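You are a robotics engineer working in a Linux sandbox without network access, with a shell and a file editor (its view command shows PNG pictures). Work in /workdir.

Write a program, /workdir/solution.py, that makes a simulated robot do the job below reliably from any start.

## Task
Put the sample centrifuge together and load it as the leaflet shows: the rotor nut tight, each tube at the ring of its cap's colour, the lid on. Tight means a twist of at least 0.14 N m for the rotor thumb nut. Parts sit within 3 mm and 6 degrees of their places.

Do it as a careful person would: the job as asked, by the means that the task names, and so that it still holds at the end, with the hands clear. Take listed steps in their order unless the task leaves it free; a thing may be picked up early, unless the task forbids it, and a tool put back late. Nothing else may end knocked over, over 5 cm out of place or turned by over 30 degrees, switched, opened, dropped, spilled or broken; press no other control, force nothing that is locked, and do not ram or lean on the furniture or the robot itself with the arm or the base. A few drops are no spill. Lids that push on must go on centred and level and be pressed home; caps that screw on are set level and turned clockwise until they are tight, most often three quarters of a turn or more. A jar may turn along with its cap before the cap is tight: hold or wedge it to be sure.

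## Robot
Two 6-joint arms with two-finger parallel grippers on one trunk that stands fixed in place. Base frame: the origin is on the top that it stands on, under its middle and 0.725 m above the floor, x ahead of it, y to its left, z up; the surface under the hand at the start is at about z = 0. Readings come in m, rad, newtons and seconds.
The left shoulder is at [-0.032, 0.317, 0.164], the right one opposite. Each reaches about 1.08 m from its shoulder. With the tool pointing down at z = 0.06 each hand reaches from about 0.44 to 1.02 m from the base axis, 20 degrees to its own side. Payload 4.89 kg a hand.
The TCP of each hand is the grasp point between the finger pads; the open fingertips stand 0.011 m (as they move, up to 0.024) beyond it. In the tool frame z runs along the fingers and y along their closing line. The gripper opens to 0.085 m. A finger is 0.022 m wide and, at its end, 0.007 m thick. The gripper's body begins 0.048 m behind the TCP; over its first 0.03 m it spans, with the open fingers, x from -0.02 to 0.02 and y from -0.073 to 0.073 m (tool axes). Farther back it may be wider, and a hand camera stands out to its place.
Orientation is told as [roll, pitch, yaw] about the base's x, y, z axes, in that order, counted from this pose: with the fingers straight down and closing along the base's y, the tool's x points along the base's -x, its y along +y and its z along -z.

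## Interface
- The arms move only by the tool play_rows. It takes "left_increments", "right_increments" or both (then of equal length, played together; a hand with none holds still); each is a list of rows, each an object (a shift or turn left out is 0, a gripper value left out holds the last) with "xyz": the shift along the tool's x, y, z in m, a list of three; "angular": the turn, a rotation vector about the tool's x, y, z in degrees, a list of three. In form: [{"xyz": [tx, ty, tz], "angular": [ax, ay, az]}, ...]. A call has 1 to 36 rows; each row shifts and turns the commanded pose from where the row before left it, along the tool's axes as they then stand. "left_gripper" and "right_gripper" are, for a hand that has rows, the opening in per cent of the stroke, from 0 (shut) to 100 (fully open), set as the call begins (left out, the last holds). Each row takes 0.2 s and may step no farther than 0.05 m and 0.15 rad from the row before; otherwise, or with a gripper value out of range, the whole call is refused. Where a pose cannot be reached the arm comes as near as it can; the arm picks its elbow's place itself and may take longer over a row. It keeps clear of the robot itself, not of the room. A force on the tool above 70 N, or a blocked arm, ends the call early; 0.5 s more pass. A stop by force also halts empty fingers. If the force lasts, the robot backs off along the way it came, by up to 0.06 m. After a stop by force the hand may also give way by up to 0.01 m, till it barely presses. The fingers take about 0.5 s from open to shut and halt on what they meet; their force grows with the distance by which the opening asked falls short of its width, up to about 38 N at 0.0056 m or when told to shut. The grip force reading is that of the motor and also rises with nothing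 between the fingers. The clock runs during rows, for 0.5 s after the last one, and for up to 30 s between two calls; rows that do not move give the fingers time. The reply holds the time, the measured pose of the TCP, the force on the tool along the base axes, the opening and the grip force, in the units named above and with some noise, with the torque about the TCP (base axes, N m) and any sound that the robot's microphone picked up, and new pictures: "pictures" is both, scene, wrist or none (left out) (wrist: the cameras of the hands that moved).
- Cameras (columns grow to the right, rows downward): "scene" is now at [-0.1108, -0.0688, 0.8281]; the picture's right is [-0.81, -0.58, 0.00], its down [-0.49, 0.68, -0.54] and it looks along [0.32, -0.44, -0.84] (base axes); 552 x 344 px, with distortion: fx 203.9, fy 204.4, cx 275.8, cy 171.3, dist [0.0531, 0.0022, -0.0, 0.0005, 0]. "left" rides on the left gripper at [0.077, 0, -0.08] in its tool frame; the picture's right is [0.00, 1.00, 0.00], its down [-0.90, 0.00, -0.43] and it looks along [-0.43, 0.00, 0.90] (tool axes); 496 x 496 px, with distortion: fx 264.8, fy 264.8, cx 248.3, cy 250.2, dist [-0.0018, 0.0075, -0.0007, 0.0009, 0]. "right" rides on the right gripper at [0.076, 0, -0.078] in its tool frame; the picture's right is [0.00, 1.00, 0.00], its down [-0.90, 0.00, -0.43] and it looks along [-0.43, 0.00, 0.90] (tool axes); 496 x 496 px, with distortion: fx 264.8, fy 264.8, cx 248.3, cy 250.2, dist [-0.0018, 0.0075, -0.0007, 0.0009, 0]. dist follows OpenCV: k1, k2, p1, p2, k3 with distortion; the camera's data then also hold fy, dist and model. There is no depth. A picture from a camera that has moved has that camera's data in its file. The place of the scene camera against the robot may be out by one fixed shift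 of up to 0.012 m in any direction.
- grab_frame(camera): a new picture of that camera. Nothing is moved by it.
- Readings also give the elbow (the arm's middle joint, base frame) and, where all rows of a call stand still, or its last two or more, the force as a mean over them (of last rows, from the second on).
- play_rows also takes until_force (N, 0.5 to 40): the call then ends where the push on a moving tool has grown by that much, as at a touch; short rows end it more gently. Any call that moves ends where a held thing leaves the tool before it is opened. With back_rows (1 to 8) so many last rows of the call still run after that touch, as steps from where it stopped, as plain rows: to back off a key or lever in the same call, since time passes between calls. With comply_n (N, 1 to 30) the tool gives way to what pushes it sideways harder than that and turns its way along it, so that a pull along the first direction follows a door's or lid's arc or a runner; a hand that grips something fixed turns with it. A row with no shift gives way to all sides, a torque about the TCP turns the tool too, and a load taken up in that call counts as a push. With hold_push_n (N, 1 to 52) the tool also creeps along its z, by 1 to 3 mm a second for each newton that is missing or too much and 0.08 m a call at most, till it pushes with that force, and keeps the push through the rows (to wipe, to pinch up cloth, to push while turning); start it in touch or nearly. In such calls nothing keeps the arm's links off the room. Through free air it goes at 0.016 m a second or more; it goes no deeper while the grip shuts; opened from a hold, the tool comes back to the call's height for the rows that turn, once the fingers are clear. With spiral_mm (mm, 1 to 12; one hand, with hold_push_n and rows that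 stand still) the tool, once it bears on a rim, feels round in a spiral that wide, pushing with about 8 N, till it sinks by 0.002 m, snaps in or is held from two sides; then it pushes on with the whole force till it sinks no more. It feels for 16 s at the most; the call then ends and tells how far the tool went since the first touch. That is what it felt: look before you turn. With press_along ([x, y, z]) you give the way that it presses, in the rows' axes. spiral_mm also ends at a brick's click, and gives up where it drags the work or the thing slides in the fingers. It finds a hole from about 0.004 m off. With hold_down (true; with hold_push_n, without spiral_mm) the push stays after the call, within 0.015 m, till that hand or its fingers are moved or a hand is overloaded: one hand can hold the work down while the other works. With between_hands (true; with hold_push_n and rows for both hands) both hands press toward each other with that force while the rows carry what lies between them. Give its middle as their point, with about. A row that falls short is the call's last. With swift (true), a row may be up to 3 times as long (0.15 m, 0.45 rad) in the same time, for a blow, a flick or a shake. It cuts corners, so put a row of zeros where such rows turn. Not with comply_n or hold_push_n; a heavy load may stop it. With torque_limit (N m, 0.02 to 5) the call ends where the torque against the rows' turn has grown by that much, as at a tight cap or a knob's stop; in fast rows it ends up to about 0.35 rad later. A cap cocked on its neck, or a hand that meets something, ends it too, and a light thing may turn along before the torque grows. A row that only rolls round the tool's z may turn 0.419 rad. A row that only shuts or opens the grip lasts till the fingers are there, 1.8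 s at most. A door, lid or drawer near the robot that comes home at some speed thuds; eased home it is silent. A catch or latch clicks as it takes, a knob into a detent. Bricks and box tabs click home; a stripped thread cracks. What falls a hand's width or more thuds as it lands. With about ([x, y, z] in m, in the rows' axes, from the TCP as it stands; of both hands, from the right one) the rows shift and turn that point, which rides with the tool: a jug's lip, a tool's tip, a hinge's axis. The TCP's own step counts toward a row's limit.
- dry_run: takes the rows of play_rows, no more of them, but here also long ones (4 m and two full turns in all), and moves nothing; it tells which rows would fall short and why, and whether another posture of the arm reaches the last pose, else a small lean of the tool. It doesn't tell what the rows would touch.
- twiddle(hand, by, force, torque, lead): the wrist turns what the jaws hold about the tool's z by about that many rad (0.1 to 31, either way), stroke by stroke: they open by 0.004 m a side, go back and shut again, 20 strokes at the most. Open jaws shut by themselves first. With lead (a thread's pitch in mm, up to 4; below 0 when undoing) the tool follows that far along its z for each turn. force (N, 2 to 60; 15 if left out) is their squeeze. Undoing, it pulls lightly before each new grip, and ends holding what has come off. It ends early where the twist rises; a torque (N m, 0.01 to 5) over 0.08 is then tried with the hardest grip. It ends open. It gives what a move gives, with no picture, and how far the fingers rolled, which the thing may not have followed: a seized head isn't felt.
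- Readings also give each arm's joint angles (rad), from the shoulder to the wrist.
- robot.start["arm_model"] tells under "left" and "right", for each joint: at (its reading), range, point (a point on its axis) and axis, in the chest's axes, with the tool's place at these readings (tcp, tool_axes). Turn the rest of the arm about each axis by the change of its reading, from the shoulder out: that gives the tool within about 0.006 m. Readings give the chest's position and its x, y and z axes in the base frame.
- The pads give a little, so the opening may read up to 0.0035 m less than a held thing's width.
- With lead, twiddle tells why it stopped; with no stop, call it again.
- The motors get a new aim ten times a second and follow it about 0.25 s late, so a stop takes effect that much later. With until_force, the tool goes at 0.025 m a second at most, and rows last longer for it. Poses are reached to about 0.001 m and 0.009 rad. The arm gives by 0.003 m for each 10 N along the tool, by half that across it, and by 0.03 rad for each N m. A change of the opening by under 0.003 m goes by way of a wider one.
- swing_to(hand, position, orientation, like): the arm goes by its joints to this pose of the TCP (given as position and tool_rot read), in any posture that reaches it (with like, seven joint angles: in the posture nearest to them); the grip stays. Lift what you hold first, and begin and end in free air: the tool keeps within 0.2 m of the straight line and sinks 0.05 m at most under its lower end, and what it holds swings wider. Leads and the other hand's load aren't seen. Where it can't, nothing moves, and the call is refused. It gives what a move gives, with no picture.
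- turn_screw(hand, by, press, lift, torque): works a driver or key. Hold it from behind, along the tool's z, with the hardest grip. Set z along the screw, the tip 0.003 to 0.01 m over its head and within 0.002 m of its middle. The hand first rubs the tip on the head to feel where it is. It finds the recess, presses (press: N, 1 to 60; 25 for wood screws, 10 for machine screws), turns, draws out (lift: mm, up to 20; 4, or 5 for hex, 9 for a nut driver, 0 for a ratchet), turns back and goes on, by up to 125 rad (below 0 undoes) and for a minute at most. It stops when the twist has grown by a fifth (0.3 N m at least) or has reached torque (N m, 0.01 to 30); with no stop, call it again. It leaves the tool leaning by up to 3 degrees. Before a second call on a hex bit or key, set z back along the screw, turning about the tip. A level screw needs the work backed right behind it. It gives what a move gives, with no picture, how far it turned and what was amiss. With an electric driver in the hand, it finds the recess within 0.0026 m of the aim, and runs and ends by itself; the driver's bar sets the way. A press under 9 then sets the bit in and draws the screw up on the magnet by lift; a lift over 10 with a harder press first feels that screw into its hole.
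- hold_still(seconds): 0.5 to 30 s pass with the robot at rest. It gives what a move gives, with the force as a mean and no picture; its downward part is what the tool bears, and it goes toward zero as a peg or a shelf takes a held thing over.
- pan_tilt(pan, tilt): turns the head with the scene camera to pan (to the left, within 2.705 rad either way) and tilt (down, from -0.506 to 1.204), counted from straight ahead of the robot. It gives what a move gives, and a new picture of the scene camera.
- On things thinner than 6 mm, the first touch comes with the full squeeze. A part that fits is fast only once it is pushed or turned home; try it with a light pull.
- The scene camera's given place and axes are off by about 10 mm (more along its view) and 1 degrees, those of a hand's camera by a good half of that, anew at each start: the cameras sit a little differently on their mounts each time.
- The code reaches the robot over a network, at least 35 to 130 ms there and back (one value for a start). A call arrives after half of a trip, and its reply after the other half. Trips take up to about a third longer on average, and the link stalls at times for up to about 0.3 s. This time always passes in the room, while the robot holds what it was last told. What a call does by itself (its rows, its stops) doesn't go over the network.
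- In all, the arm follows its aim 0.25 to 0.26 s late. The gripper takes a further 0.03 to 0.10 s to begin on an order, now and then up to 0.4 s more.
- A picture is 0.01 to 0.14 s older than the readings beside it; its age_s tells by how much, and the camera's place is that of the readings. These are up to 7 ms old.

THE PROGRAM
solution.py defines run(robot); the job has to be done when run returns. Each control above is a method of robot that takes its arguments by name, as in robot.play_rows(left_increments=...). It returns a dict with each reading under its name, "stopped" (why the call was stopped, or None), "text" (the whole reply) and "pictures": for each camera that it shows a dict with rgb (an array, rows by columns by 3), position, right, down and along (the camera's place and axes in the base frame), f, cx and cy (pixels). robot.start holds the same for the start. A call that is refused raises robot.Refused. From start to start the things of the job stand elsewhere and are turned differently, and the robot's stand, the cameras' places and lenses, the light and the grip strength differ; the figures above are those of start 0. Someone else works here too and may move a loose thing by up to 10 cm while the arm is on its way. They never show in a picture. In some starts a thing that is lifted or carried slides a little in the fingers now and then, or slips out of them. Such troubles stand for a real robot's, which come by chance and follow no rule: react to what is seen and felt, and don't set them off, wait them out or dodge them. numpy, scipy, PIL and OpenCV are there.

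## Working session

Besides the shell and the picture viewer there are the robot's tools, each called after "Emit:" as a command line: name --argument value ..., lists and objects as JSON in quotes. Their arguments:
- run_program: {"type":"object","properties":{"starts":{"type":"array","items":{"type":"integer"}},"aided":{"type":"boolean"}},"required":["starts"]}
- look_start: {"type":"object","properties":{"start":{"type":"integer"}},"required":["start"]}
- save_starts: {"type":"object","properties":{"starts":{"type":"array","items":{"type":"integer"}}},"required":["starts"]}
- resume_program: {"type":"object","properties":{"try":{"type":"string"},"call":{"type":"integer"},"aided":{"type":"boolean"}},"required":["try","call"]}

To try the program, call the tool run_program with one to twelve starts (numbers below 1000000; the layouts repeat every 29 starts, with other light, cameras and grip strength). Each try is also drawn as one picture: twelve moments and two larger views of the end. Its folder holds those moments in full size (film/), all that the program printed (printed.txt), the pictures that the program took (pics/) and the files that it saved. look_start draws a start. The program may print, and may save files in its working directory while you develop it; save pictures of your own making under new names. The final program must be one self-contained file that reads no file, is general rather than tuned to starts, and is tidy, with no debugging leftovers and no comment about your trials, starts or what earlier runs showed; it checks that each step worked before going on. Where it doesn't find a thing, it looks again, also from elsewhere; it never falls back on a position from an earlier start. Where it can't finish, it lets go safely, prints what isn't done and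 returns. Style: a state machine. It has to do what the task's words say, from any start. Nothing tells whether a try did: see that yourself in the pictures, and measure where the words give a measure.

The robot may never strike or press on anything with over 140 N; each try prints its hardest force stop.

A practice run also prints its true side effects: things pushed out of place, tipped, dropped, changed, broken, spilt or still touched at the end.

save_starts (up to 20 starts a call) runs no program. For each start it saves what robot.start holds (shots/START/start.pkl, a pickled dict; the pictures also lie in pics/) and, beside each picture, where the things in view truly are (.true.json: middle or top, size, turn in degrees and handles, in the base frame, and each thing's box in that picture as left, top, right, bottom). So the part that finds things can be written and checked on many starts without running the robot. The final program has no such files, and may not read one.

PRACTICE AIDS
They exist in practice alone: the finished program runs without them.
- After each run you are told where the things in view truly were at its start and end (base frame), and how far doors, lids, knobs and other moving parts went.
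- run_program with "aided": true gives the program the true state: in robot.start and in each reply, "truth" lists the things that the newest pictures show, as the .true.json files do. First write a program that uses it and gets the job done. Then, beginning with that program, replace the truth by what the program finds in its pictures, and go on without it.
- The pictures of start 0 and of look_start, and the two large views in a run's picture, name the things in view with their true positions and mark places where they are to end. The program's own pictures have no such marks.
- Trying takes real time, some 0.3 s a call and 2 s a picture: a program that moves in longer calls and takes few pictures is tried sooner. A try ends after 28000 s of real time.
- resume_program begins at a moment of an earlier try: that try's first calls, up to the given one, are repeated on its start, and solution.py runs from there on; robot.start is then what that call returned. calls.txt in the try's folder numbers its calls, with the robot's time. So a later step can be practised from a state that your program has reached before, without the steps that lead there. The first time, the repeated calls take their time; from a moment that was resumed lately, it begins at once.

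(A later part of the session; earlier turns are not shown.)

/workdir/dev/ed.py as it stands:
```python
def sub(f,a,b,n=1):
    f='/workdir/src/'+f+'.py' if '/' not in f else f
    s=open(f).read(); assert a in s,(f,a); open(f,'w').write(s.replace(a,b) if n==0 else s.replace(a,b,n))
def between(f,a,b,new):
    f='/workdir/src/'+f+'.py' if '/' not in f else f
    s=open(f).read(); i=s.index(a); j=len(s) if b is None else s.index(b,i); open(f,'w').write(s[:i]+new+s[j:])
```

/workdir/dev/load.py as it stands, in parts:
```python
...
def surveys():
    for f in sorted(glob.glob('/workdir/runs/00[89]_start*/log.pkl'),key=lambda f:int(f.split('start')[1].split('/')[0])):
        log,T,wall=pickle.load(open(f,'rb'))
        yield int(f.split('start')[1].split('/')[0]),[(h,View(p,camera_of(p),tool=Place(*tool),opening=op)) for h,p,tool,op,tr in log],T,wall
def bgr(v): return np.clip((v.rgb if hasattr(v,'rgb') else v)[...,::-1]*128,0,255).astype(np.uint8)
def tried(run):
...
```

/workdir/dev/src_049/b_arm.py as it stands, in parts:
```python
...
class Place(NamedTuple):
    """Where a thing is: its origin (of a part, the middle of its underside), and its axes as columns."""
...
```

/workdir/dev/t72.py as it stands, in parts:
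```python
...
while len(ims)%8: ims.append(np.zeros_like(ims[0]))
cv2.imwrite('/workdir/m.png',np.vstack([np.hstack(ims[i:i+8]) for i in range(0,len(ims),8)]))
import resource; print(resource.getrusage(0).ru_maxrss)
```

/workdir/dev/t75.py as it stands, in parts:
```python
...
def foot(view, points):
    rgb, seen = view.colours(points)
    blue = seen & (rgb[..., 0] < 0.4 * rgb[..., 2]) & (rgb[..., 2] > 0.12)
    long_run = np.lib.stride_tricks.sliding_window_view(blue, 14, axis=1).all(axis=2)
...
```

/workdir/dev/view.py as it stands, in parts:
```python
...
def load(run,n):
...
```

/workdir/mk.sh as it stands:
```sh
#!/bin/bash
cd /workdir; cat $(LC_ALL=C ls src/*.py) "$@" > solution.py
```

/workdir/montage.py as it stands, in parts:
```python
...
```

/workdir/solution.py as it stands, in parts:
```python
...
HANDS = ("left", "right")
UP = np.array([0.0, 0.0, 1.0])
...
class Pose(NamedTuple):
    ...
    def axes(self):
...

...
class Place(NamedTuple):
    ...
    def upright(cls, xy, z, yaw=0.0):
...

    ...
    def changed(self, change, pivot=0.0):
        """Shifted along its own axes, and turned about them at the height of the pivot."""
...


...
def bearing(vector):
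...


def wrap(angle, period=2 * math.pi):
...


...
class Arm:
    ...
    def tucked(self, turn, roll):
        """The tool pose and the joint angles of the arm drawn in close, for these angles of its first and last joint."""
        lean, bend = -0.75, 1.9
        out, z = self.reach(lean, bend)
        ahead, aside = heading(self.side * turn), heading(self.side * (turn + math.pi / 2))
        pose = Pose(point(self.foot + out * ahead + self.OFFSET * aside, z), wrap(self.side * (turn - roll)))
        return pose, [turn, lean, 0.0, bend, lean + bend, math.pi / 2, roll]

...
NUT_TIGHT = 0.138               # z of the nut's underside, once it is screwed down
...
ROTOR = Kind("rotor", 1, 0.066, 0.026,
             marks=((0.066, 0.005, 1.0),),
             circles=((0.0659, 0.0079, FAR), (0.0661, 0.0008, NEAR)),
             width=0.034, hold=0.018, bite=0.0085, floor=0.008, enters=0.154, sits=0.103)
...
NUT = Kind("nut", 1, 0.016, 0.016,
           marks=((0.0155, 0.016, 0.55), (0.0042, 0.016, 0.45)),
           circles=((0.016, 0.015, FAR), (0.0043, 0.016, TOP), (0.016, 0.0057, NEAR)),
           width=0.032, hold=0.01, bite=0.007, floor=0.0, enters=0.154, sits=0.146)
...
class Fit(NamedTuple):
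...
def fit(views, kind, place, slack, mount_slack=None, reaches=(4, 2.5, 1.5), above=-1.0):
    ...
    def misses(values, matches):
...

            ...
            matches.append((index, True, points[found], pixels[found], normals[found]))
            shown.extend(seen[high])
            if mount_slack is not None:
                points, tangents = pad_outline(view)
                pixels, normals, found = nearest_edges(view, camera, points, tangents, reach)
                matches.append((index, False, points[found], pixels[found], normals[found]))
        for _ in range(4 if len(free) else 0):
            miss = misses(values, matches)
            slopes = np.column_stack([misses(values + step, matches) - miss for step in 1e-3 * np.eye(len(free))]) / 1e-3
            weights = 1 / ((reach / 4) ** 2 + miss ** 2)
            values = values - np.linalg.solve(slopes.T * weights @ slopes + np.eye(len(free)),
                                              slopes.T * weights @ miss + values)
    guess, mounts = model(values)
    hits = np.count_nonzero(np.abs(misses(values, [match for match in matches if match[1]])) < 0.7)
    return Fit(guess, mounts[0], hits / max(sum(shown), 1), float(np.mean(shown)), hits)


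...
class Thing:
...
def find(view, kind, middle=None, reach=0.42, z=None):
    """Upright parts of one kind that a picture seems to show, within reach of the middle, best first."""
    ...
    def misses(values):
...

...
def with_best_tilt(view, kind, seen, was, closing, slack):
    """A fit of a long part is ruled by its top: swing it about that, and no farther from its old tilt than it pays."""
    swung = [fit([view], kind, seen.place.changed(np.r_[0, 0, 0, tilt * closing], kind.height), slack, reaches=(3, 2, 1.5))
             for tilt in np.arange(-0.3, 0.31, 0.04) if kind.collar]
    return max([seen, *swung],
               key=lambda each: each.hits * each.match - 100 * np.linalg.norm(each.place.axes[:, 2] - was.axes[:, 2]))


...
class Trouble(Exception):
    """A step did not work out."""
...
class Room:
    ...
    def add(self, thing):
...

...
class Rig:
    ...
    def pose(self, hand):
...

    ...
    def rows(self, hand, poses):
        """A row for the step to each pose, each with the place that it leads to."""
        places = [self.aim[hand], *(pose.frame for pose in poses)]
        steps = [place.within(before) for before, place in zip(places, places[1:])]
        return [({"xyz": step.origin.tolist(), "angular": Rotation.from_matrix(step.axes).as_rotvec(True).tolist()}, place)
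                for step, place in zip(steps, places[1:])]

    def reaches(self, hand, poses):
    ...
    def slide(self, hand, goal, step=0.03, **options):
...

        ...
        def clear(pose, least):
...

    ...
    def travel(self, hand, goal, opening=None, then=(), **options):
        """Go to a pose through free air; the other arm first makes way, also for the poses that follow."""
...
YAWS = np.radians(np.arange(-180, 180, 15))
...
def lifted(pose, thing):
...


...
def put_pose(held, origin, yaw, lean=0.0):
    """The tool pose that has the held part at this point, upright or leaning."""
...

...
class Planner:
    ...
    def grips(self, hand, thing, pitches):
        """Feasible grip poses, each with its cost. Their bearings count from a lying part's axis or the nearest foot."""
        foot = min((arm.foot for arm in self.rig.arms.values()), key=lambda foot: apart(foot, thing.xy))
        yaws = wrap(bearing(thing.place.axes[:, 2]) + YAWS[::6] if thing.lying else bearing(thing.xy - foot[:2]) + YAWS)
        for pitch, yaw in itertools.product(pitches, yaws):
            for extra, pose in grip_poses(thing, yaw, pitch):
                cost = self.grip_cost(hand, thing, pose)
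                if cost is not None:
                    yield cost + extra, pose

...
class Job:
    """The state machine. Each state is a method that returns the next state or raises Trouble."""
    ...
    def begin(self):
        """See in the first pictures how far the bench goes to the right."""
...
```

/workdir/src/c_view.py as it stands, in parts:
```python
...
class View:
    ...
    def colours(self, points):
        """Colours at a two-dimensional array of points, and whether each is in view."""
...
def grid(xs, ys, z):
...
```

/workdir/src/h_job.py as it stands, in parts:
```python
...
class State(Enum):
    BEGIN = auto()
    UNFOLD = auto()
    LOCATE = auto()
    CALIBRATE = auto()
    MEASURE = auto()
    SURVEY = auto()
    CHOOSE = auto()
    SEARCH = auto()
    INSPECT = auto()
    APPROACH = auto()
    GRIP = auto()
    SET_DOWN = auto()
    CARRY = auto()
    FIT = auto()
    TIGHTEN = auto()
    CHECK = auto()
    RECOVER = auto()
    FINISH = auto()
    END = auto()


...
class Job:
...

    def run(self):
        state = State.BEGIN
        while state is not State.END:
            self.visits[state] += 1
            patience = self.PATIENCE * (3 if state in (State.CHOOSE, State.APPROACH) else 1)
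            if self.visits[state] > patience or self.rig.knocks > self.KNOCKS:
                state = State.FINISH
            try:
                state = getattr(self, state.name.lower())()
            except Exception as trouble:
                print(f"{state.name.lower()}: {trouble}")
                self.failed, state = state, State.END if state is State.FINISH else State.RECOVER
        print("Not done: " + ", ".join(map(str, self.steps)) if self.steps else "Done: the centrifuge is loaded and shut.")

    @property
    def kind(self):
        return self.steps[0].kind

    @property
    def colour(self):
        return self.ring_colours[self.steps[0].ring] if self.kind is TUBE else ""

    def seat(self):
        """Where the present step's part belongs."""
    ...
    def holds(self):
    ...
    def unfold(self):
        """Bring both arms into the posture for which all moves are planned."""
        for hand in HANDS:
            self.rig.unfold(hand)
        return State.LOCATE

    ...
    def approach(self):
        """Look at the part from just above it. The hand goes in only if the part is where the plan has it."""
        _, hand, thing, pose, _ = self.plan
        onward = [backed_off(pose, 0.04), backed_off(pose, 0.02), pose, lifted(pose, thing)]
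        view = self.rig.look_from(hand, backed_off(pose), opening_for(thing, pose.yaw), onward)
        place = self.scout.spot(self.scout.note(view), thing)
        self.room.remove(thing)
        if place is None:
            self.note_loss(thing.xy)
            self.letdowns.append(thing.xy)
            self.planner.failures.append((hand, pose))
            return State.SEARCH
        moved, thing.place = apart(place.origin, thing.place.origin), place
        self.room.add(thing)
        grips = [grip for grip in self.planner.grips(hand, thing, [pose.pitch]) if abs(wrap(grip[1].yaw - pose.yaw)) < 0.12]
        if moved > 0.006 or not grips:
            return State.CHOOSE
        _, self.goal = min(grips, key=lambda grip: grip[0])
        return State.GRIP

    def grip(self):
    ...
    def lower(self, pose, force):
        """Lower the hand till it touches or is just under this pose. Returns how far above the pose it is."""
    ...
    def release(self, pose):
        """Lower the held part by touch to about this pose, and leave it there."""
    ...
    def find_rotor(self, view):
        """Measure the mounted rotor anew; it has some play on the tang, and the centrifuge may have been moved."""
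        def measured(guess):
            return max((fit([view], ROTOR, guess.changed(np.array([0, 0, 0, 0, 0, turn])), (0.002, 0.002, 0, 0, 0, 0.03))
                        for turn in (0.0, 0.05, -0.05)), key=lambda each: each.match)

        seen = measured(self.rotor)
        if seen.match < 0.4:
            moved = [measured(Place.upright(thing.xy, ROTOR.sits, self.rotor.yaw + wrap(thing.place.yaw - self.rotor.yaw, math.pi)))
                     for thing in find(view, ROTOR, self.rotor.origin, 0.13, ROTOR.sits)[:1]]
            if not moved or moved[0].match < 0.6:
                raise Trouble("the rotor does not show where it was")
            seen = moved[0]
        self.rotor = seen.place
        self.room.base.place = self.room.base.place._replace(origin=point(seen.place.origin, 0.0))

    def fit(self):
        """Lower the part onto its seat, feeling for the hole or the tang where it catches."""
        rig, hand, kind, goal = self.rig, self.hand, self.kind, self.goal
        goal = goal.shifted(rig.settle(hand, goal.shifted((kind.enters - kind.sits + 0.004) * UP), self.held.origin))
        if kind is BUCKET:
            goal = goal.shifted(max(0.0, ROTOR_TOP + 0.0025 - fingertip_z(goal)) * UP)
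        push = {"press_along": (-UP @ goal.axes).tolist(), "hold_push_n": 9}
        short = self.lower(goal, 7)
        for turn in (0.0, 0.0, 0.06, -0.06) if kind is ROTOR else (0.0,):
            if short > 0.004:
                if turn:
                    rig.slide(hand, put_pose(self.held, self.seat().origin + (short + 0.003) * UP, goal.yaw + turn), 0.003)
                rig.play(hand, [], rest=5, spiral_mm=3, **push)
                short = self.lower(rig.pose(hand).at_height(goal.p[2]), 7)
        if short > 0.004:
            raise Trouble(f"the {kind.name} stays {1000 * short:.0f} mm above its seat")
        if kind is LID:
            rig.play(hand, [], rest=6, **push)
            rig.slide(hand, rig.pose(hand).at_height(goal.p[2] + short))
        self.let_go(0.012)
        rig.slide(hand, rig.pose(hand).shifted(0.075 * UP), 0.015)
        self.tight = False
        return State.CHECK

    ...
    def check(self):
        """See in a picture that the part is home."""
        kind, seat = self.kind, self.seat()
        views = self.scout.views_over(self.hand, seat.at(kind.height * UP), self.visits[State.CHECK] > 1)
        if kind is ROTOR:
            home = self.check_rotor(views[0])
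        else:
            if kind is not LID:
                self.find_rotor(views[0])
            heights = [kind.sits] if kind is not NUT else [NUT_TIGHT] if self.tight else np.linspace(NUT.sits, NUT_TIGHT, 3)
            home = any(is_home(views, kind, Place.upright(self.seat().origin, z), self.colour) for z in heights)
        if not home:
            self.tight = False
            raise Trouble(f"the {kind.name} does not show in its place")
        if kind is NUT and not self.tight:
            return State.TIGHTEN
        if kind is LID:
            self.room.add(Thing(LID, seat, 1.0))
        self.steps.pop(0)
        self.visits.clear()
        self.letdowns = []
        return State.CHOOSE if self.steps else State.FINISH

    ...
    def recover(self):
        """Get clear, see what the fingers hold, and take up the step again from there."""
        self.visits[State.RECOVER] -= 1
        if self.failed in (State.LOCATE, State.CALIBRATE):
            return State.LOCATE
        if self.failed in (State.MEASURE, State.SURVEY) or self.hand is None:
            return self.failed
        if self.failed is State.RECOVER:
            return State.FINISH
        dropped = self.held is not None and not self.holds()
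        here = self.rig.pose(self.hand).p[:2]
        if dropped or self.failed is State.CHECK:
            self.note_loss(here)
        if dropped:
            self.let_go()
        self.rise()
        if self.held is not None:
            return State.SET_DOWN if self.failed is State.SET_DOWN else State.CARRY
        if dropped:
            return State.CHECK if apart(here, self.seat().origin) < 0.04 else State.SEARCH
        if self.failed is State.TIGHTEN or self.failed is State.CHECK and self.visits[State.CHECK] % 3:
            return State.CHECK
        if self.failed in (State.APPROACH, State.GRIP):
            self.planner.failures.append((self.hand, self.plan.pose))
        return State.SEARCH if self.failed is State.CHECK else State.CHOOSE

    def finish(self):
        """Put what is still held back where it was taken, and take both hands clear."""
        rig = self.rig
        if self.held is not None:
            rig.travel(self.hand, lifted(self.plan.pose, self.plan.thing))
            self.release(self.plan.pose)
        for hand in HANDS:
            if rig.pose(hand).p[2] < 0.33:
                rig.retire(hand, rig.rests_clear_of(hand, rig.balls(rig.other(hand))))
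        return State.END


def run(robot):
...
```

```bash
cd /workdir; ./mk.sh dev/log.py; python3 -c "import ast;ast.parse(open('solution.py').read())"; cat > dev/t76.py <<'E'
import pickle,glob,sys
from load import *
class R: pass
for f in sorted(glob.glob('/workdir/shots/*/start.pkl'))[::3]:
    r=R(); r.start=pickle.load(open(f,'rb')); j=Job(r); j.begin(); print(f.split('/')[-2], round(j.room.wall,3), round(j.room.back,3), end=' | ')
E
cd dev; python3 t76.py
```

```text
0 -1.096 0.736 | 1015 -1.092 0.744 | 1018 -0.536 0.648 | 1021 -0.552 0.756 | 1024 -0.892 0.748 | 1027 -0.592 0.748 | 1030 -0.588 0.752 | 1033 -0.54 0.748 | 1036 -0.688 0.748 | 1042 -1.1 0.74 | 1064 -1.092 0.744 | 1073 -1.092 0.752 | 1096 -1.092 0.752 | 1103 -1.038 0.752 | 1190 -0.96 0.752 | 13 -0.54 0.744 | 16 -0.588 0.744 | 19 -0.532 0.704 | 204 -0.992 0.748 | 23 -1.088 0.752 | 26 -0.544 0.692 | 3 -0.548 0.644 | 6 -0.552 0.76 | 9 -0.88 0.744 | 
```

Emit:
run_program --starts '[228,229,230,231,232,233,234]'

```text
start 228: the program ran to its end; ended at 1072 s after 377 calls; force stops 0; side effects: none; picture: runs/052_start228/film.png
truly, at the start (base frame, m): rotor middle [0.29, 0.21, 0.013], turned -70.0 degrees; clamp washer middle [0.117, 0.249, 0.005], turned 92.0 degrees; steel bucket middle [0.171, 0.102, 0.032], turned 16.0 degrees; red capped tube middle [0.341, -0.278, 0.056], turned -96.0 degrees; steel bucket middle [0.2, -0.372, 0.032], turned 52.0 degrees; blue capped tube middle [0.353, -0.156, 0.056], turned -96.0 degrees; steel bucket middle [0.428, -0.3, 0.032], turned 2.0 degrees; yellow capped tube middle [0.349, -0.196, 0.056], turned -96.0 degrees; steel bucket middle [0.179, -0.245, 0.032], turned -126.0 degrees; red capped tube middle [0.333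, -0.36, 0.056], turned -96.0 degrees; steel bucket middle [0.477, -0.017, 0.032], turned -147.0 degrees; blue capped tube middle [0.345, -0.237, 0.056], turned -96.0 degrees; steel bucket middle [0.481, -0.255, 0.032], turned 119.0 degrees; yellow capped tube middle [0.337, -0.319, 0.056], turned -96.0 degrees; dome lid middle [0.496, 0.25, 0.05], turned -92.0 degrees; rotor thumb nut middle [0.225, 0.341, 0.008], turned -8.0 degrees
truly, at the end (base frame, m): rotor middle [0.33, 0.01, 0.116], turned -90.0 degrees; clamp washer middle [0.33, 0.01, 0.134], turned 57.0 degrees; steel bucket middle [0.353, -0.03, 0.09], turned -2.0 degrees; red capped tube middle [0.378, 0.01, 0.112], turned 178.0 degrees; steel bucket middle [0.306, -0.03, 0.09], turned -63.0 degrees; blue capped tube middle [0.307, -0.03, 0.112], turned -168.0 degrees; steel bucket middle [0.283, 0.01, 0.09], turned -179.0 degrees; yellow capped tube middle [0.307, 0.05, 0.112], turned -57.0 degrees; steel bucket middle [0.307, 0.05, 0.09], turned 55.0 degrees; red capped tube middle [0.283, 0.01, 0.112], turned 162.0 degrees; steel bucket middle [0.353, 0.051, 0.09], turned 78.0 degrees; blue capped tube middle [0.354, 0.052, 0.112], turned -39.0 degrees; steel bucket middle [0.377, 0.01, 0.09], turned 107.0 degrees; yellow capped tube middle [0.352, -0.03, 0.112], turned -143.0 degrees; dome lid middle [0.331, 0.01, 0.145], turned -125.0 degrees; rotor thumb nut middle [0.33, 0.01, 0.146], turned -10.0 degrees
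approach: the right arm would fall short
#215 heard: thud | stopped in row 8 (left hand): the held thing left the tool; the commanded pose is now the measured one
carry: the left arm did not arrive: stopped in row 8 (left hand): the held thing left the tool; the commanded pose is now the measured one
Done: the centrifuge is loaded and shut.
calls 377 time 1072.3 pics 76 cpu 153 MB 548

start 229: the program ran to its end; ended at 1106 s after 383 calls; force stops 0; side effects: none; picture: runs/052_start229/film.png
truly, at the start (base frame, m): rotor middle [0.174, 0.214, 0.013], turned -3.0 degrees; clamp washer middle [0.18, 0.341, 0.005], turned 130.0 degrees; steel bucket middle [0.133, -0.2, 0.032], turned 29.0 degrees; red capped tube middle [0.293, -0.275, 0.056], turned -88.0 degrees; steel bucket middle [0.387, -0.226, 0.032], turned 65.0 degrees; blue capped tube middle [0.289, -0.152, 0.056], turned -88.0 degrees; steel bucket middle [0.091, -0.257, 0.032], turned -23.0 degrees; yellow capped tube middle [0.29, -0.193, 0.056], turned -88.0 degrees; steel bucket middle [0.383, -0.287, 0.032], turned 174.0 degrees; red capped tube middle [0.296, -0.357, 0.056], turned -88.0 degrees; steel bucket middle [0.41, -0.412, 0.032], turned 58.0 degrees; blue capped tube middle [0.292, -0.234, 0.056], turned -88.0 degrees; steel bucket middle [0.425, -0.098, 0.032], turned -92.0 degrees; yellow capped tube middle [0.295, -0.316, 0.056], turned -88.0 degrees; dome lid middle [0.453, 0.299, 0.05], turned -173.0 degrees; rotor thumb nut middle [0.286, 0.291, 0.008], turned 83.0 degrees
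truly, at the end (base frame, m): rotor middle [0.28, 0.01, 0.116], turned -89.0 degrees; clamp washer middle [0.28, 0.01, 0.134], turned -104.0 degrees; steel bucket middle [0.326, 0.011, 0.09], turned 108.0 degrees; red capped tube middle [0.234, 0.008, 0.112], turned -179.0 degrees; steel bucket middle [0.256, 0.05, 0.09], turned 144.0 degrees; blue capped tube middle [0.302, 0.051, 0.112], turned 28.0 degrees; steel bucket middle [0.305, -0.03, 0.09], turned -22.0 degrees; yellow capped tube middle [0.304, -0.029, 0.112], turned -51.0 degrees; steel bucket middle [0.302, 0.051, 0.09], turned -119.0 degrees; red capped tube middle [0.326, 0.012, 0.112], turned -9.0 degrees; steel bucket middle [0.258, -0.031, 0.09], turned -154.0 degrees; blue capped tube middle [0.258, -0.03, 0.112], turned -141.0 degrees; steel bucket middle [0.234, 0.009, 0.09], turned 73.0 degrees; yellow capped tube middle [0.256, 0.049, 0.112], turned 41.0 degrees; dome lid middle [0.281, 0.01, 0.145], turned 144.0 degrees; rotor thumb nut middle [0.28, 0.01, 0.146], turned 23.0 degrees
#213 slid bucket [ 0.2 -0.1 10.6] -0.007 0.91
#229 stopped in row 6 (left hand): the held thing left the tool; the commanded pose is now the measured one
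grip: the bucket did not come up
Done: the centrifuge is loaded and shut.
calls 383 time 1106.3 pics 76 cpu 172 MB 366

start 230: the program ran to its end; ended at 961 s after 335 calls; force stops 0; side effects: none; picture: runs/052_start230/film.png
truly, at the start (base frame, m): rotor middle [0.23, -0.32, 0.013], turned 67.0 degrees; clamp washer middle [0.107, -0.291, 0.005], turned 26.0 degrees; steel bucket middle [0.143, -0.584, 0.032], turned 135.0 degrees; red capped tube middle [0.356, -0.854, 0.056], turned -102.0 degrees; steel bucket middle [0.127, -0.759, 0.032], turned -180.0 degrees; blue capped tube middle [0.382, -0.734, 0.056], turned -102.0 degrees; steel bucket middle [0.144, -0.848, 0.032], turned -3.0 degrees; yellow capped tube middle [0.373, -0.774, 0.056], turned -102.0 degrees; steel bucket middle [0.173, -0.637, 0.032], turned 78.0 degrees; red capped tube middle [0.338, -0.934, 0.056], turned -102.0 degrees; steel bucket middle [0.198, -0.759, 0.032], turned 115.0 degrees; blue capped tube middle [0.364, -0.814, 0.056], turned -102.0 degrees; yellow capped tube middle [0.347, -0.894, 0.056], turned -102.0 degrees; dome lid middle [0.441, -0.279, 0.05], turned 167.0 degrees; rotor thumb nut middle [0.236, -0.193, 0.008], turned 67.0 degrees; bucket holder middle [0.265, -0.79, 0.016], turned -90.0 degrees
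truly, at the end (base frame, m): rotor middle [0.33, -0.54, 0.116], turned -89.0 degrees; clamp washer middle [0.33, -0.54, 0.134], turned 84.0 degrees; steel bucket middle [0.353, -0.498, 0.09], turned -147.0 degrees; red capped tube middle [0.377, -0.539, 0.112], turned -8.0 degrees; steel bucket middle [0.378, -0.539, 0.09], turned -62.0 degrees; blue capped tube middle [0.353, -0.498, 0.112], turned 17.0 degrees; steel bucket middle [0.284, -0.541, 0.09], turned -72.0 degrees; yellow capped tube middle [0.354, -0.579, 0.112], turned -68.0 degrees; steel bucket middle [0.307, -0.58, 0.09], turned -10.0 degrees; red capped tube middle [0.283, -0.541, 0.112], turned 171.0 degrees; steel bucket middle [0.306, -0.5, 0.09], turned 159.0 degrees; blue capped tube middle [0.308, -0.58, 0.112], turned -148.0 degrees; steel bucket middle [0.354, -0.58, 0.09], turned 50.0 degrees; yellow capped tube middle [0.306, -0.501, 0.112], turned 72.0 degrees; dome lid middle [0.33, -0.541, 0.145], turned 120.0 degrees; rotor thumb nut middle [0.33, -0.54, 0.146], turned 32.0 degrees
#323 slid lid [ 0.7 -0.   7.1] -0.007 0.81
Done: the centrifuge is loaded and shut.
calls 335 time 960.9 pics 72 cpu 123 MB 542

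start 231: the program ran to its end; ended at 970 s after 344 calls; force stops 0; side effects: none; picture: runs/052_start231/film.png
truly, at the start (base frame, m): rotor middle [0.17, 0.167, 0.013], turned 114.0 degrees; clamp washer middle [0.157, 0.372, 0.005], turned 126.0 degrees; steel bucket middle [0.436, -0.439, 0.032], turned 147.0 degrees; red capped tube middle [0.344, -0.305, 0.056], turned -97.0 degrees; steel bucket middle [0.151, -0.044, 0.032], turned 21.0 degrees; blue capped tube middle [0.359, -0.183, 0.056], turned -97.0 degrees; steel bucket middle [0.195, -0.166, 0.032], turned 32.0 degrees; yellow capped tube middle [0.354, -0.223, 0.056], turned -97.0 degrees; steel bucket middle [0.167, -0.102, 0.032], turned 146.0 degrees; red capped tube middle [0.333, -0.386, 0.056], turned -97.0 degrees; steel bucket middle [0.181, -0.233, 0.032], turned 32.0 degrees; blue capped tube middle [0.349, -0.264, 0.056], turned -97.0 degrees; steel bucket middle [0.235, -0.45, 0.032], turned 55.0 degrees; yellow capped tube middle [0.339, -0.345, 0.056], turned -97.0 degrees; dome lid middle [0.484, 0.179, 0.05], turned -97.0 degrees; rotor thumb nut middle [0.485, 0.328, 0.008], turned 127.0 degrees
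truly, at the end (base frame, m): rotor middle [0.33, -0.04, 0.116], turned 90.0 degrees; clamp washer middle [0.33, -0.04, 0.134], turned 128.0 degrees; steel bucket middle [0.307, -0.081, 0.09], turned 44.0 degrees; red capped tube middle [0.378, -0.041, 0.112], turned -180.0 degrees; steel bucket middle [0.377, -0.041, 0.09], turned -38.0 degrees; blue capped tube middle [0.308, -0.081, 0.112], turned 179.0 degrees; steel bucket middle [0.353, -0.081, 0.09], turned 79.0 degrees; yellow capped tube middle [0.353, -0.08, 0.112], turned 124.0 degrees; steel bucket middle [0.284, -0.04, 0.09], turned 31.0 degrees; red capped tube middle [0.284, -0.04, 0.112], turned 166.0 degrees; steel bucket middle [0.308, 0.001, 0.09], turned -145.0 degrees; blue capped tube middle [0.354, 0.0, 0.112], turned -36.0 degrees; steel bucket middle [0.354, 0.0, 0.09], turned 96.0 degrees; yellow capped tube middle [0.308, 0.0, 0.112], turned 38.0 degrees; dome lid middle [0.331, -0.04, 0.145], turned -127.0 degrees; rotor thumb nut middle [0.33, -0.04, 0.146], turned 51.0 degrees
Done: the centrifuge is loaded and shut.
calls 344 time 970.0 pics 72 cpu 136 MB 351

start 232: the program ran to its end; ended at 928 s after 331 calls; force stops 0; side effects: none; picture: runs/052_start232/film.png
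truly, at the start (base frame, m): rotor middle [0.22, -0.323, 0.013], turned -83.0 degrees; clamp washer middle [0.101, -0.301, 0.005], turned 31.0 degrees; steel bucket middle [0.29, -0.809, 0.032], turned -92.0 degrees; red capped tube middle [0.405, -0.816, 0.056], turned -90.0 degrees; steel bucket middle [0.184, -0.562, 0.032], turned 45.0 degrees; blue capped tube middle [0.406, -0.693, 0.056], turned -90.0 degrees; steel bucket middle [0.479, -0.751, 0.032], turned -99.0 degrees; yellow capped tube middle [0.406, -0.734, 0.056], turned -90.0 degrees; steel bucket middle [0.089, -0.834, 0.032], turned -161.0 degrees; red capped tube middle [0.405, -0.898, 0.056], turned -90.0 degrees; steel bucket middle [0.195, -0.863, 0.032], turned 123.0 degrees; blue capped tube middle [0.405, -0.775, 0.056], turned -90.0 degrees; steel bucket middle [0.159, -0.647, 0.032], turned -174.0 degrees; yellow capped tube middle [0.405, -0.857, 0.056], turned -90.0 degrees; dome lid middle [0.498, -0.213, 0.05], turned 35.0 degrees; rotor thumb nut middle [0.235, -0.125, 0.008], turned -56.0 degrees
truly, at the end (base frame, m): rotor middle [0.33, -0.54, 0.116], turned 89.0 degrees; clamp washer middle [0.33, -0.54, 0.134], turned -8.0 degrees; steel bucket middle [0.376, -0.541, 0.09], turned -22.0 degrees; red capped tube middle [0.283, -0.54, 0.112], turned 167.0 degrees; steel bucket middle [0.355, -0.5, 0.09], turned 133.0 degrees; blue capped tube middle [0.354, -0.5, 0.112], turned 7.0 degrees; steel bucket middle [0.306, -0.58, 0.09], turned 169.0 degrees; yellow capped tube middle [0.352, -0.58, 0.112], turned -64.0 degrees; steel bucket middle [0.352, -0.58, 0.09], turned -121.0 degrees; red capped tube middle [0.376, -0.541, 0.112], turned -6.0 degrees; steel bucket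 middle [0.283, -0.539, 0.09], turned 36.0 degrees; blue capped tube middle [0.305, -0.579, 0.112], turned -151.0 degrees; steel bucket middle [0.307, -0.498, 0.09], turned 27.0 degrees; yellow capped tube middle [0.307, -0.499, 0.112], turned 75.0 degrees; dome lid middle [0.33, -0.54, 0.145], turned -21.0 degrees; rotor thumb nut middle [0.33, -0.54, 0.146], turned -116.0 degrees
Done: the centrifuge is loaded and shut.
calls 331 time 928.1 pics 70 cpu 113 MB 541

start 233: the program ran to its end; ended at 939 s after 316 calls; force stops 0; side effects: none; picture: runs/052_start233/film.png
truly, at the start (base frame, m): rotor middle [0.16, -0.209, 0.013], turned 88.0 degrees; clamp washer middle [0.179, -0.346, 0.005], turned 96.0 degrees; red capped tube middle [0.356, -0.705, 0.056], turned -105.0 degrees; blue capped tube middle [0.387, -0.586, 0.056], turned -105.0 degrees; yellow capped tube middle [0.377, -0.625, 0.056], turned -105.0 degrees; steel bucket middle [0.466, -0.688, 0.032], turned -84.0 degrees; steel bucket middle [0.485, -0.583, 0.032], turned 53.0 degrees; blue capped tube middle [0.367, -0.665, 0.056], turned -105.0 degrees; steel bucket middle [0.486, -0.801, 0.032], turned -141.0 degrees; yellow capped tube middle [0.346, -0.744, 0.056], turned -105.0 degrees; dome lid middle [0.438, -0.203, 0.05], turned -89.0 degrees; rotor thumb nut middle [0.284, -0.085, 0.008], turned -1.0 degrees; centrifuge leaflet middle [0.624, -0.55, 0.133], turned -90.0 degrees; centrifuge base middle [0.33, -0.44, 0.077], turned -90.0 degrees; purple filter middle [0.325, 0.048, 0.009], turned -90.0 degrees; teal filter middle [0.385, 0.104, 0.009], turned -90.0 degrees
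truly, at the end (base frame, m): rotor middle [0.33, -0.44, 0.116], turned 91.0 degrees; clamp washer middle [0.33, -0.44, 0.134], turned -138.0 degrees; steel bucket middle [0.376, -0.439, 0.09], turned 119.0 degrees; red capped tube middle [0.284, -0.441, 0.112], turned -20.0 degrees; steel bucket middle [0.307, -0.482, 0.09], turned -180.0 degrees; blue capped tube middle [0.307, -0.481, 0.112], turned 163.0 degrees; steel bucket middle [0.353, -0.4, 0.09], turned 93.0 degrees; yellow capped tube middle [0.306, -0.401, 0.112], turned 124.0 degrees; steel bucket middle [0.283, -0.441, 0.09], turned -55.0 degrees; red capped tube middle [0.376, -0.44, 0.112], turned -6.0 degrees; steel bucket middle [0.354, -0.481, 0.09], turned 30.0 degrees; blue capped tube middle [0.353, -0.4, 0.112], turned 10.0 degrees; steel bucket middle [0.306, -0.4, 0.09], turned 21.0 degrees; yellow capped tube middle [0.354, -0.48, 0.112], turned -100.0 degrees; dome lid middle [0.331, -0.44, 0.145], turned -134.0 degrees; rotor thumb nut middle [0.33, -0.44, 0.146], turned -39.0 degrees
Done: the centrifuge is loaded and shut.
calls 316 time 939.4 pics 71 cpu 120 MB 338

start 234: the program ran to its end; ended at 1055 s after 362 calls; force stops 0; side effects: none; picture: runs/052_start234/film.png
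truly, at the start (base frame, m): rotor middle [0.288, 0.197, 0.013], turned -65.0 degrees; clamp washer middle [0.073, 0.195, 0.005], turned -7.0 degrees; steel bucket middle [0.078, -0.307, 0.032], turned 171.0 degrees; red capped tube middle [0.351, -0.329, 0.056], turned -80.0 degrees; steel bucket middle [0.46, -0.414, 0.032], turned 77.0 degrees; blue capped tube middle [0.331, -0.208, 0.056], turned -80.0 degrees; steel bucket middle [0.297, -0.529, 0.032], turned -165.0 degrees; yellow capped tube middle [0.338, -0.249, 0.056], turned -80.0 degrees; steel bucket middle [0.432, -0.204, 0.032], turned 124.0 degrees; red capped tube middle [0.365, -0.41, 0.056], turned -80.0 degrees; steel bucket middle [0.189, -0.297, 0.032], turned -30.0 degrees; blue capped tube middle [0.345, -0.289, 0.056], turned -80.0 degrees; steel bucket middle [0.11, -0.061, 0.032], turned -90.0 degrees; yellow capped tube middle [0.358, -0.37, 0.056], turned -80.0 degrees; dome lid middle [0.512, 0.222, 0.05], turned -90.0 degrees; rotor thumb nut middle [0.213, 0.38, 0.008], turned 34.0 degrees
truly, at the end (base frame, m): rotor middle [0.33, -0.04, 0.116], turned -91.0 degrees; clamp washer middle [0.33, -0.04, 0.134], turned -40.0 degrees; steel bucket middle [0.354, 0.0, 0.09], turned 168.0 degrees; red capped tube middle [0.376, -0.04, 0.112], turned -9.0 degrees; steel bucket middle [0.377, -0.04, 0.09], turned 91.0 degrees; blue capped tube middle [0.307, -0.079, 0.112], turned -149.0 degrees; steel bucket middle [0.307, 0.001, 0.09], turned 10.0 degrees; yellow capped tube middle [0.353, -0.081, 0.112], turned -69.0 degrees; steel bucket middle [0.283, -0.039, 0.09], turned -73.0 degrees; red capped tube middle [0.283, -0.039, 0.112], turned 170.0 degrees; steel bucket middle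 [0.353, -0.081, 0.09], turned -18.0 degrees; blue capped tube middle [0.354, 0.0, 0.112], turned -17.0 degrees; steel bucket middle [0.307, -0.08, 0.09], turned 37.0 degrees; yellow capped tube middle [0.307, 0.0, 0.112], turned 59.0 degrees; dome lid middle [0.331, -0.04, 0.145], turned -126.0 degrees; rotor thumb nut middle [0.33, -0.04, 0.146], turned 172.0 degrees
Done: the centrifuge is loaded and shut.
calls 362 time 1054.7 pics 74 cpu 151 MB 548
```

```bash
cd /workdir; for d in runs/052_*; do echo $d $(grep 'walls off' $d/log.txt | cut -c12-); done; grep -h "twist" runs/052_start228/log.txt | cut -c1-500 | tail -2; cat > dev/ends.py <<'E'
from load import *
ims=[]
for d in sorted(sum((glob.glob('/workdir/runs/'+a) for a in sys.argv[1:]),[])):
    vs=[v for v in tried(os.path.basename(d)) if v.m['state']=='check' and v.m['step']=='tube 6']
    if not vs: continue
    v=vs[-1]; r=Place(*v.m['rotor']); xs=np.arange(-0.075,0.075,0.0007)
    im=bgr(v.colours(grid(xs+r.origin[0],xs+r.origin[1],0.135))[0]).copy(); cv2.putText(im,d.split('start')[1],(3,16),0,0.55,(0,255,0),2); ims.append(im)
while len(ims)%7: ims.append(np.zeros_like(ims[0]))
cv2.imwrite('/workdir/m.png',np.vstack([np.hstack(ims[i:i+7]) for i in range(0,len(ims),7)]))
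E
cd dev; python3 ends.py '049_*' '05[012]_*'
```

```text
runs/052_start228 0.016 -0.006 0.010 -0.000 0.010 -0.000
runs/052_start229 0.003 -0.004 0.006 0.002 0.010 0.002
runs/052_start230 0.006 0.006 0.008 0.004 0.008 0.004
runs/052_start231 0.012 -0.012 0.008 -0.000 0.008 -0.000
runs/052_start232 0.014 -0.000 0.008 -0.000 0.008 -0.000
runs/052_start233 -0.002 -0.007 0.008 0.020 0.008 -0.000
runs/052_start234 0.017 -0.011 0.008 -0.000 0.008 -0.000
    #111 r 0 {'hand': 'right', 'by': 25, 'force': 15, 'torque': 0.3, 'lead': 1.25} p[0.3299 0.0104 0.1691] r[-0.01  -0.004  1.705] w0.0475 F[0.0, 0.1, -0.2] e[-0.1  0.9  0.1] fingers rolled: 3.63 | strokes: 5 | stopped: the twist at the wrist rose to the torque asked for
```

View /workdir/m.png

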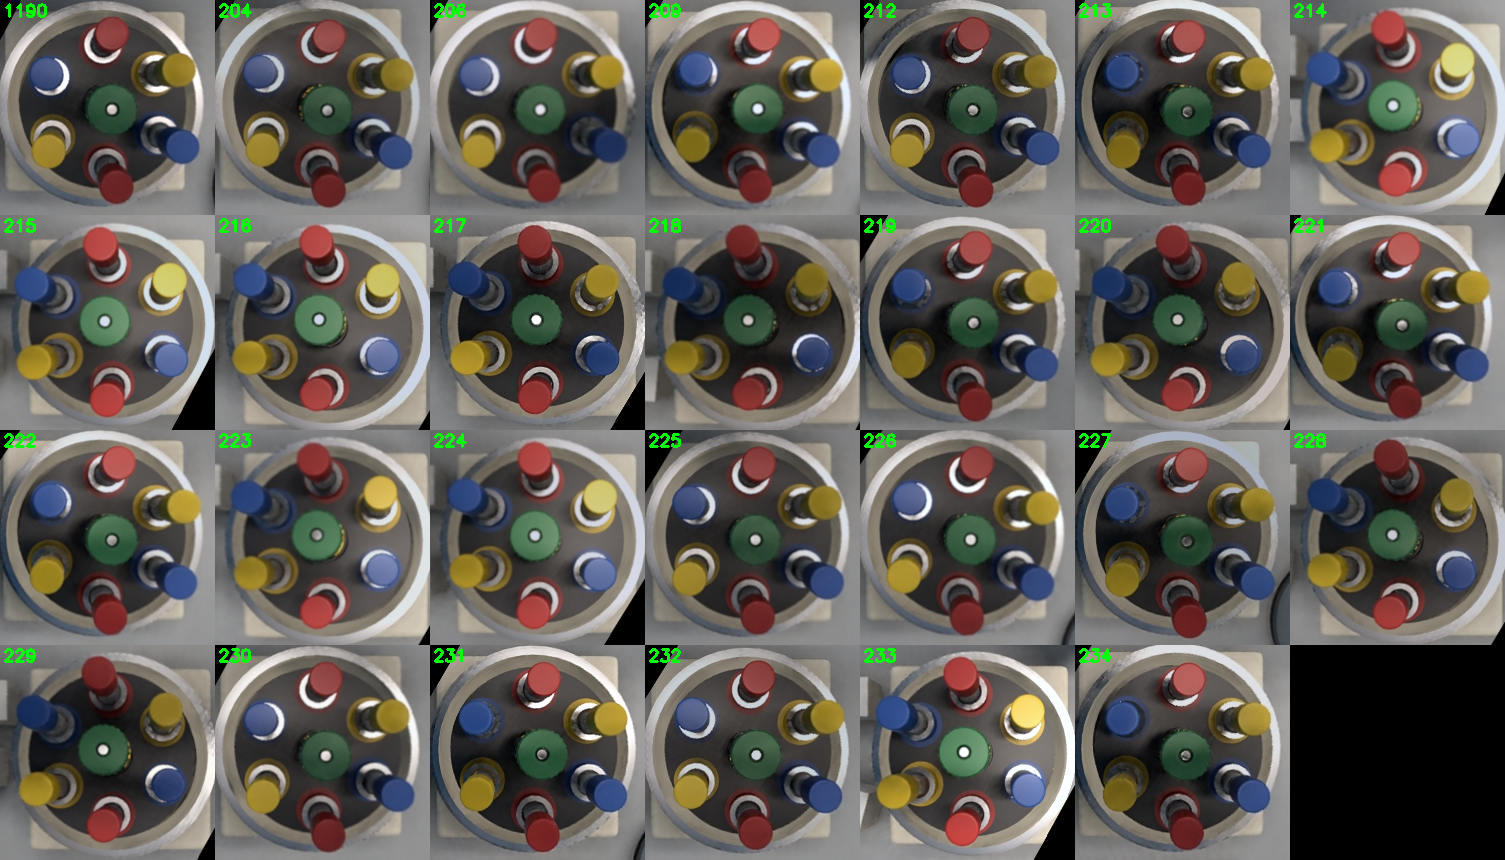

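```bash
cd /workdir; ./mk.sh; awk 'length>120{print FILENAME": "FNR": "length}' src/*.py; python3 -m pyflakes solution.py 2>&1 | head; python3 - <<'E'
import ast,re,collections
s=open('/workdir/solution.py').read(); t=ast.parse(s)
names=set()
for n in ast.walk(t):
    if isinstance(n,(ast.FunctionDef,ast.ClassDef)): names.add(n.name)
    elif isinstance(n,ast.Name) and isinstance(n.ctx,ast.Store): names.add(n.id)
    elif isinstance(n,ast.Attribute) and isinstance(n.ctx,ast.Store): names.add(n.attr)
    elif isinstance(n,ast.alias): names.add(n.asname or n.name)
    elif isinstance(n,ast.arg): names.add(n.arg)
for n in sorted(names):
    if len(re.findall(r'\b'+n+r'\b',s))<2: print('unused',n)
# unused locals
for f in ast.walk(t):
    if isinstance(f,ast.FunctionDef):
        st={n.id for n in ast.walk(f) if isinstance(n,ast.Name) and isinstance(n.ctx,ast.Store)}|{a.arg for a in f.args.args}
        ld={n.id for n in ast.walk(f) if isinstance(n,ast.Name) and isinstance(n.ctx,ast.Load)}
        for n in st-ld-{'_','self','cls'}: print('local',f.name,n)
print(len(s.split('\n')))
E
```

```text
src/b_arm.py: 193: 121
src/cb_fit.py: 106: 121
src/cc_find.py: 303: 123
src/d_room.py: 171: 123
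src/g_plan.py: 172: 121
src/h_job.py: 74: 123
src/h_job.py: 234: 124
src/h_job.py: 339: 121
src/h_job.py: 344: 132
src/h_job.py: 363: 123
src/h_job.py: 414: 124
python3.13: No module named pyflakes
unused __str__
unused approach
unused choose
unused finish
unused inspect
unused locate
unused recover
unused set_down
unused survey
unused tighten
2353
```

```bash
cd /workdir/dev; cat > e52.py <<'E'
from ed import *
sub('b_arm', '"""The tool pose and the joint angles of the arm drawn in close, for these angles of its first and last joint."""', '"""The tool pose and joint angles of the arm drawn in close, for these angles of its first and last joint."""')
sub('cb_fit', '''            slopes = np.column_stack([misses(values + step, matches) - miss for step in 1e-3 * np.eye(len(free))]) / 1e-3
''', '''            slopes = np.column_stack([(misses(values + 1e-3 * unit, matches) - miss) / 1e-3
                                      for unit in np.eye(len(free))])
''')
sub('cc_find', '''    swung = [fit([view], kind, seen.place.changed(np.r_[0, 0, 0, tilt * closing], kind.height), slack, reaches=(3, 2, 1.5))
             for tilt in np.arange(-0.3, 0.31, 0.04) if kind.collar]
    return max([seen, *swung],
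''', '''    swung = [seen.place.changed(np.r_[0, 0, 0, tilt * closing], kind.height)
             for tilt in np.arange(-0.3, 0.31, 0.04) if kind.collar]
    return max([seen, *(fit([view], kind, place, slack, reaches=(3, 2, 1.5)) for place in swung)],
''')
sub('d_room', '''        return [({"xyz": step.origin.tolist(), "angular": Rotation.from_matrix(step.axes).as_rotvec(True).tolist()}, place)
                for step, place in zip(steps, places[1:])]
''', '''        rows = [{"xyz": step.origin.tolist(), "angular": Rotation.from_matrix(step.axes).as_rotvec(True).tolist()}
                for step in steps]
        return list(zip(rows, places[1:]))
''')
sub('g_plan', '''        yaws = wrap(bearing(thing.place.axes[:, 2]) + YAWS[::6] if thing.lying else bearing(thing.xy - foot[:2]) + YAWS)
        for pitch, yaw in itertools.product(pitches, yaws):
''', '''        yaws = bearing(thing.place.axes[:, 2]) + YAWS[::6] if thing.lying else bearing(thing.xy - foot[:2]) + YAWS
        for pitch, yaw in itertools.product(pitches, wrap(yaws)):
''')
sub('g_plan', '"""Feasible grip poses, each with its cost. Their bearings count from a lying part\'s axis or the nearest foot."""', '"""Feasible grip poses, each with its cost. Their yaws count from a lying part\'s axis or the nearest foot."""')
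between('h_job', "    def run(self):", "    @property\n    def kind", '''    def run(self):
        state, endings = State.BEGIN, {State.GIVE_UP: State.FINISH, State.FINISH: State.END}
        while state is not State.END:
            self.visits[state] += 1
            patience = self.PATIENCE * (3 if state in (State.CHOOSE, State.APPROACH) else 1)
            if state not in endings and (self.visits[state] > patience or self.rig.knocks > self.KNOCKS):
                state = State.GIVE_UP
            try:
                state = getattr(self, state.name.lower())()
            except Exception as trouble:
                print(f"{state.name.lower()}: {trouble}")
                self.failed, state = state, endings.get(state, State.RECOVER)
        if self.steps:
            print("Not done: " + ", ".join(map(str, self.steps)))
        else:
            print("Done: the centrifuge is loaded and shut.")

''')
sub('h_job', "    RECOVER = auto()\n", "    RECOVER = auto()\n    GIVE_UP = auto()\n")
sub('h_job', '''        grips = [grip for grip in self.planner.grips(hand, thing, [pose.pitch]) if abs(wrap(grip[1].yaw - pose.yaw)) < 0.12]
''', '''        grips = [(cost, grip) for cost, grip in self.planner.grips(hand, thing, [pose.pitch])
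                 if abs(wrap(grip.yaw - pose.yaw)) < 0.12]
''')
between('h_job', "        def measured(guess):", "        self.rotor = seen.place\n", '''        def measured(xy, yaw):
            guesses = (Place.upright(xy, ROTOR.sits, yaw + turn) for turn in (0.0, 0.05, -0.05))
            return max((fit([view], ROTOR, guess, (0.002, 0.002, 0, 0, 0, 0.03)) for guess in guesses),
                       key=lambda each: each.match)

        origin, yaw = self.rotor.origin, self.rotor.yaw
        seen = measured(origin, yaw)
        if seen.match < 0.4:
            moved = [measured(thing.xy, yaw + wrap(thing.place.yaw - yaw, math.pi))
                     for thing in find(view, ROTOR, origin, 0.13, ROTOR.sits)[:1]]
            if not moved or moved[0].match < 0.6:
                raise Trouble("the rotor does not show where it was")
            seen = moved[0]
''')
sub('h_job', '''                    rig.slide(hand, put_pose(self.held, self.seat().origin + (short + 0.003) * UP, goal.yaw + turn), 0.003)
''', '''                    over = self.seat().origin + (short + 0.003) * UP
                    rig.slide(hand, put_pose(self.held, over, goal.yaw + turn), 0.003)
''')
sub('h_job', '''            heights = [kind.sits] if kind is not NUT else [NUT_TIGHT] if self.tight else np.linspace(NUT.sits, NUT_TIGHT, 3)
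''', '''            heights = [kind.sits]
            if kind is NUT:
                heights = [NUT_TIGHT] if self.tight else np.linspace(NUT.sits, NUT_TIGHT, 3)
''')
sub('h_job', '''        if self.failed is State.RECOVER:
            return State.FINISH
''', '''        if self.failed is State.RECOVER:
            return State.GIVE_UP
''')
between('h_job', "    def finish(self):", "        for hand in HANDS:\n            if rig.pose(hand).p[2] < 0.33", '''    def give_up(self):
        """Put what is still held back where it was taken."""
        if self.held is not None and self.holds():
            self.rig.travel(self.hand, lifted(self.plan.pose, self.plan.thing))
            self.release(self.plan.pose)
        return State.FINISH

    def finish(self):
        """Take both hands clear."""
        rig = self.rig
''')
E
python3 e52.py; cd ..; awk 'length>120{print FILENAME": "FNR": "length}' src/*.py; ./mk.sh dev/log.py; python3 -c "import ast;ast.parse(open('solution.py').read())"; sed -n '/def recover/,$p' src/h_job.py
```

```text
    def recover(self):
        """Get clear, see what the fingers hold, and take up the step again from there."""
        self.visits[State.RECOVER] -= 1
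        if self.failed in (State.LOCATE, State.CALIBRATE):
            return State.LOCATE
        if self.failed in (State.MEASURE, State.SURVEY) or self.hand is None:
            return self.failed
        if self.failed is State.RECOVER:
            return State.GIVE_UP
        dropped = self.held is not None and not self.holds()
        here = self.rig.pose(self.hand).p[:2]
        if dropped or self.failed is State.CHECK:
            self.note_loss(here)
        if dropped:
            self.let_go()
        self.rise()
        if self.held is not None:
            return State.SET_DOWN if self.failed is State.SET_DOWN else State.CARRY
        if dropped:
            return State.CHECK if apart(here, self.seat().origin) < 0.04 else State.SEARCH
        if self.failed is State.TIGHTEN or self.failed is State.CHECK and self.visits[State.CHECK] % 3:
            return State.CHECK
        if self.failed in (State.APPROACH, State.GRIP):
            self.planner.failures.append((self.hand, self.plan.pose))
        return State.SEARCH if self.failed is State.CHECK else State.CHOOSE

    def give_up(self):
        """Put what is still held back where it was taken."""
        if self.held is not None and self.holds():
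            self.rig.travel(self.hand, lifted(self.plan.pose, self.plan.thing))
            self.release(self.plan.pose)
        return State.FINISH

    def finish(self):
        """Take both hands clear."""
        rig = self.rig
        for hand in HANDS:
            if rig.pose(hand).p[2] < 0.33:
                rig.retire(hand, rig.rests_clear_of(hand, rig.balls(rig.other(hand))))
        return State.END


def run(robot):
    Job(robot).run()
```

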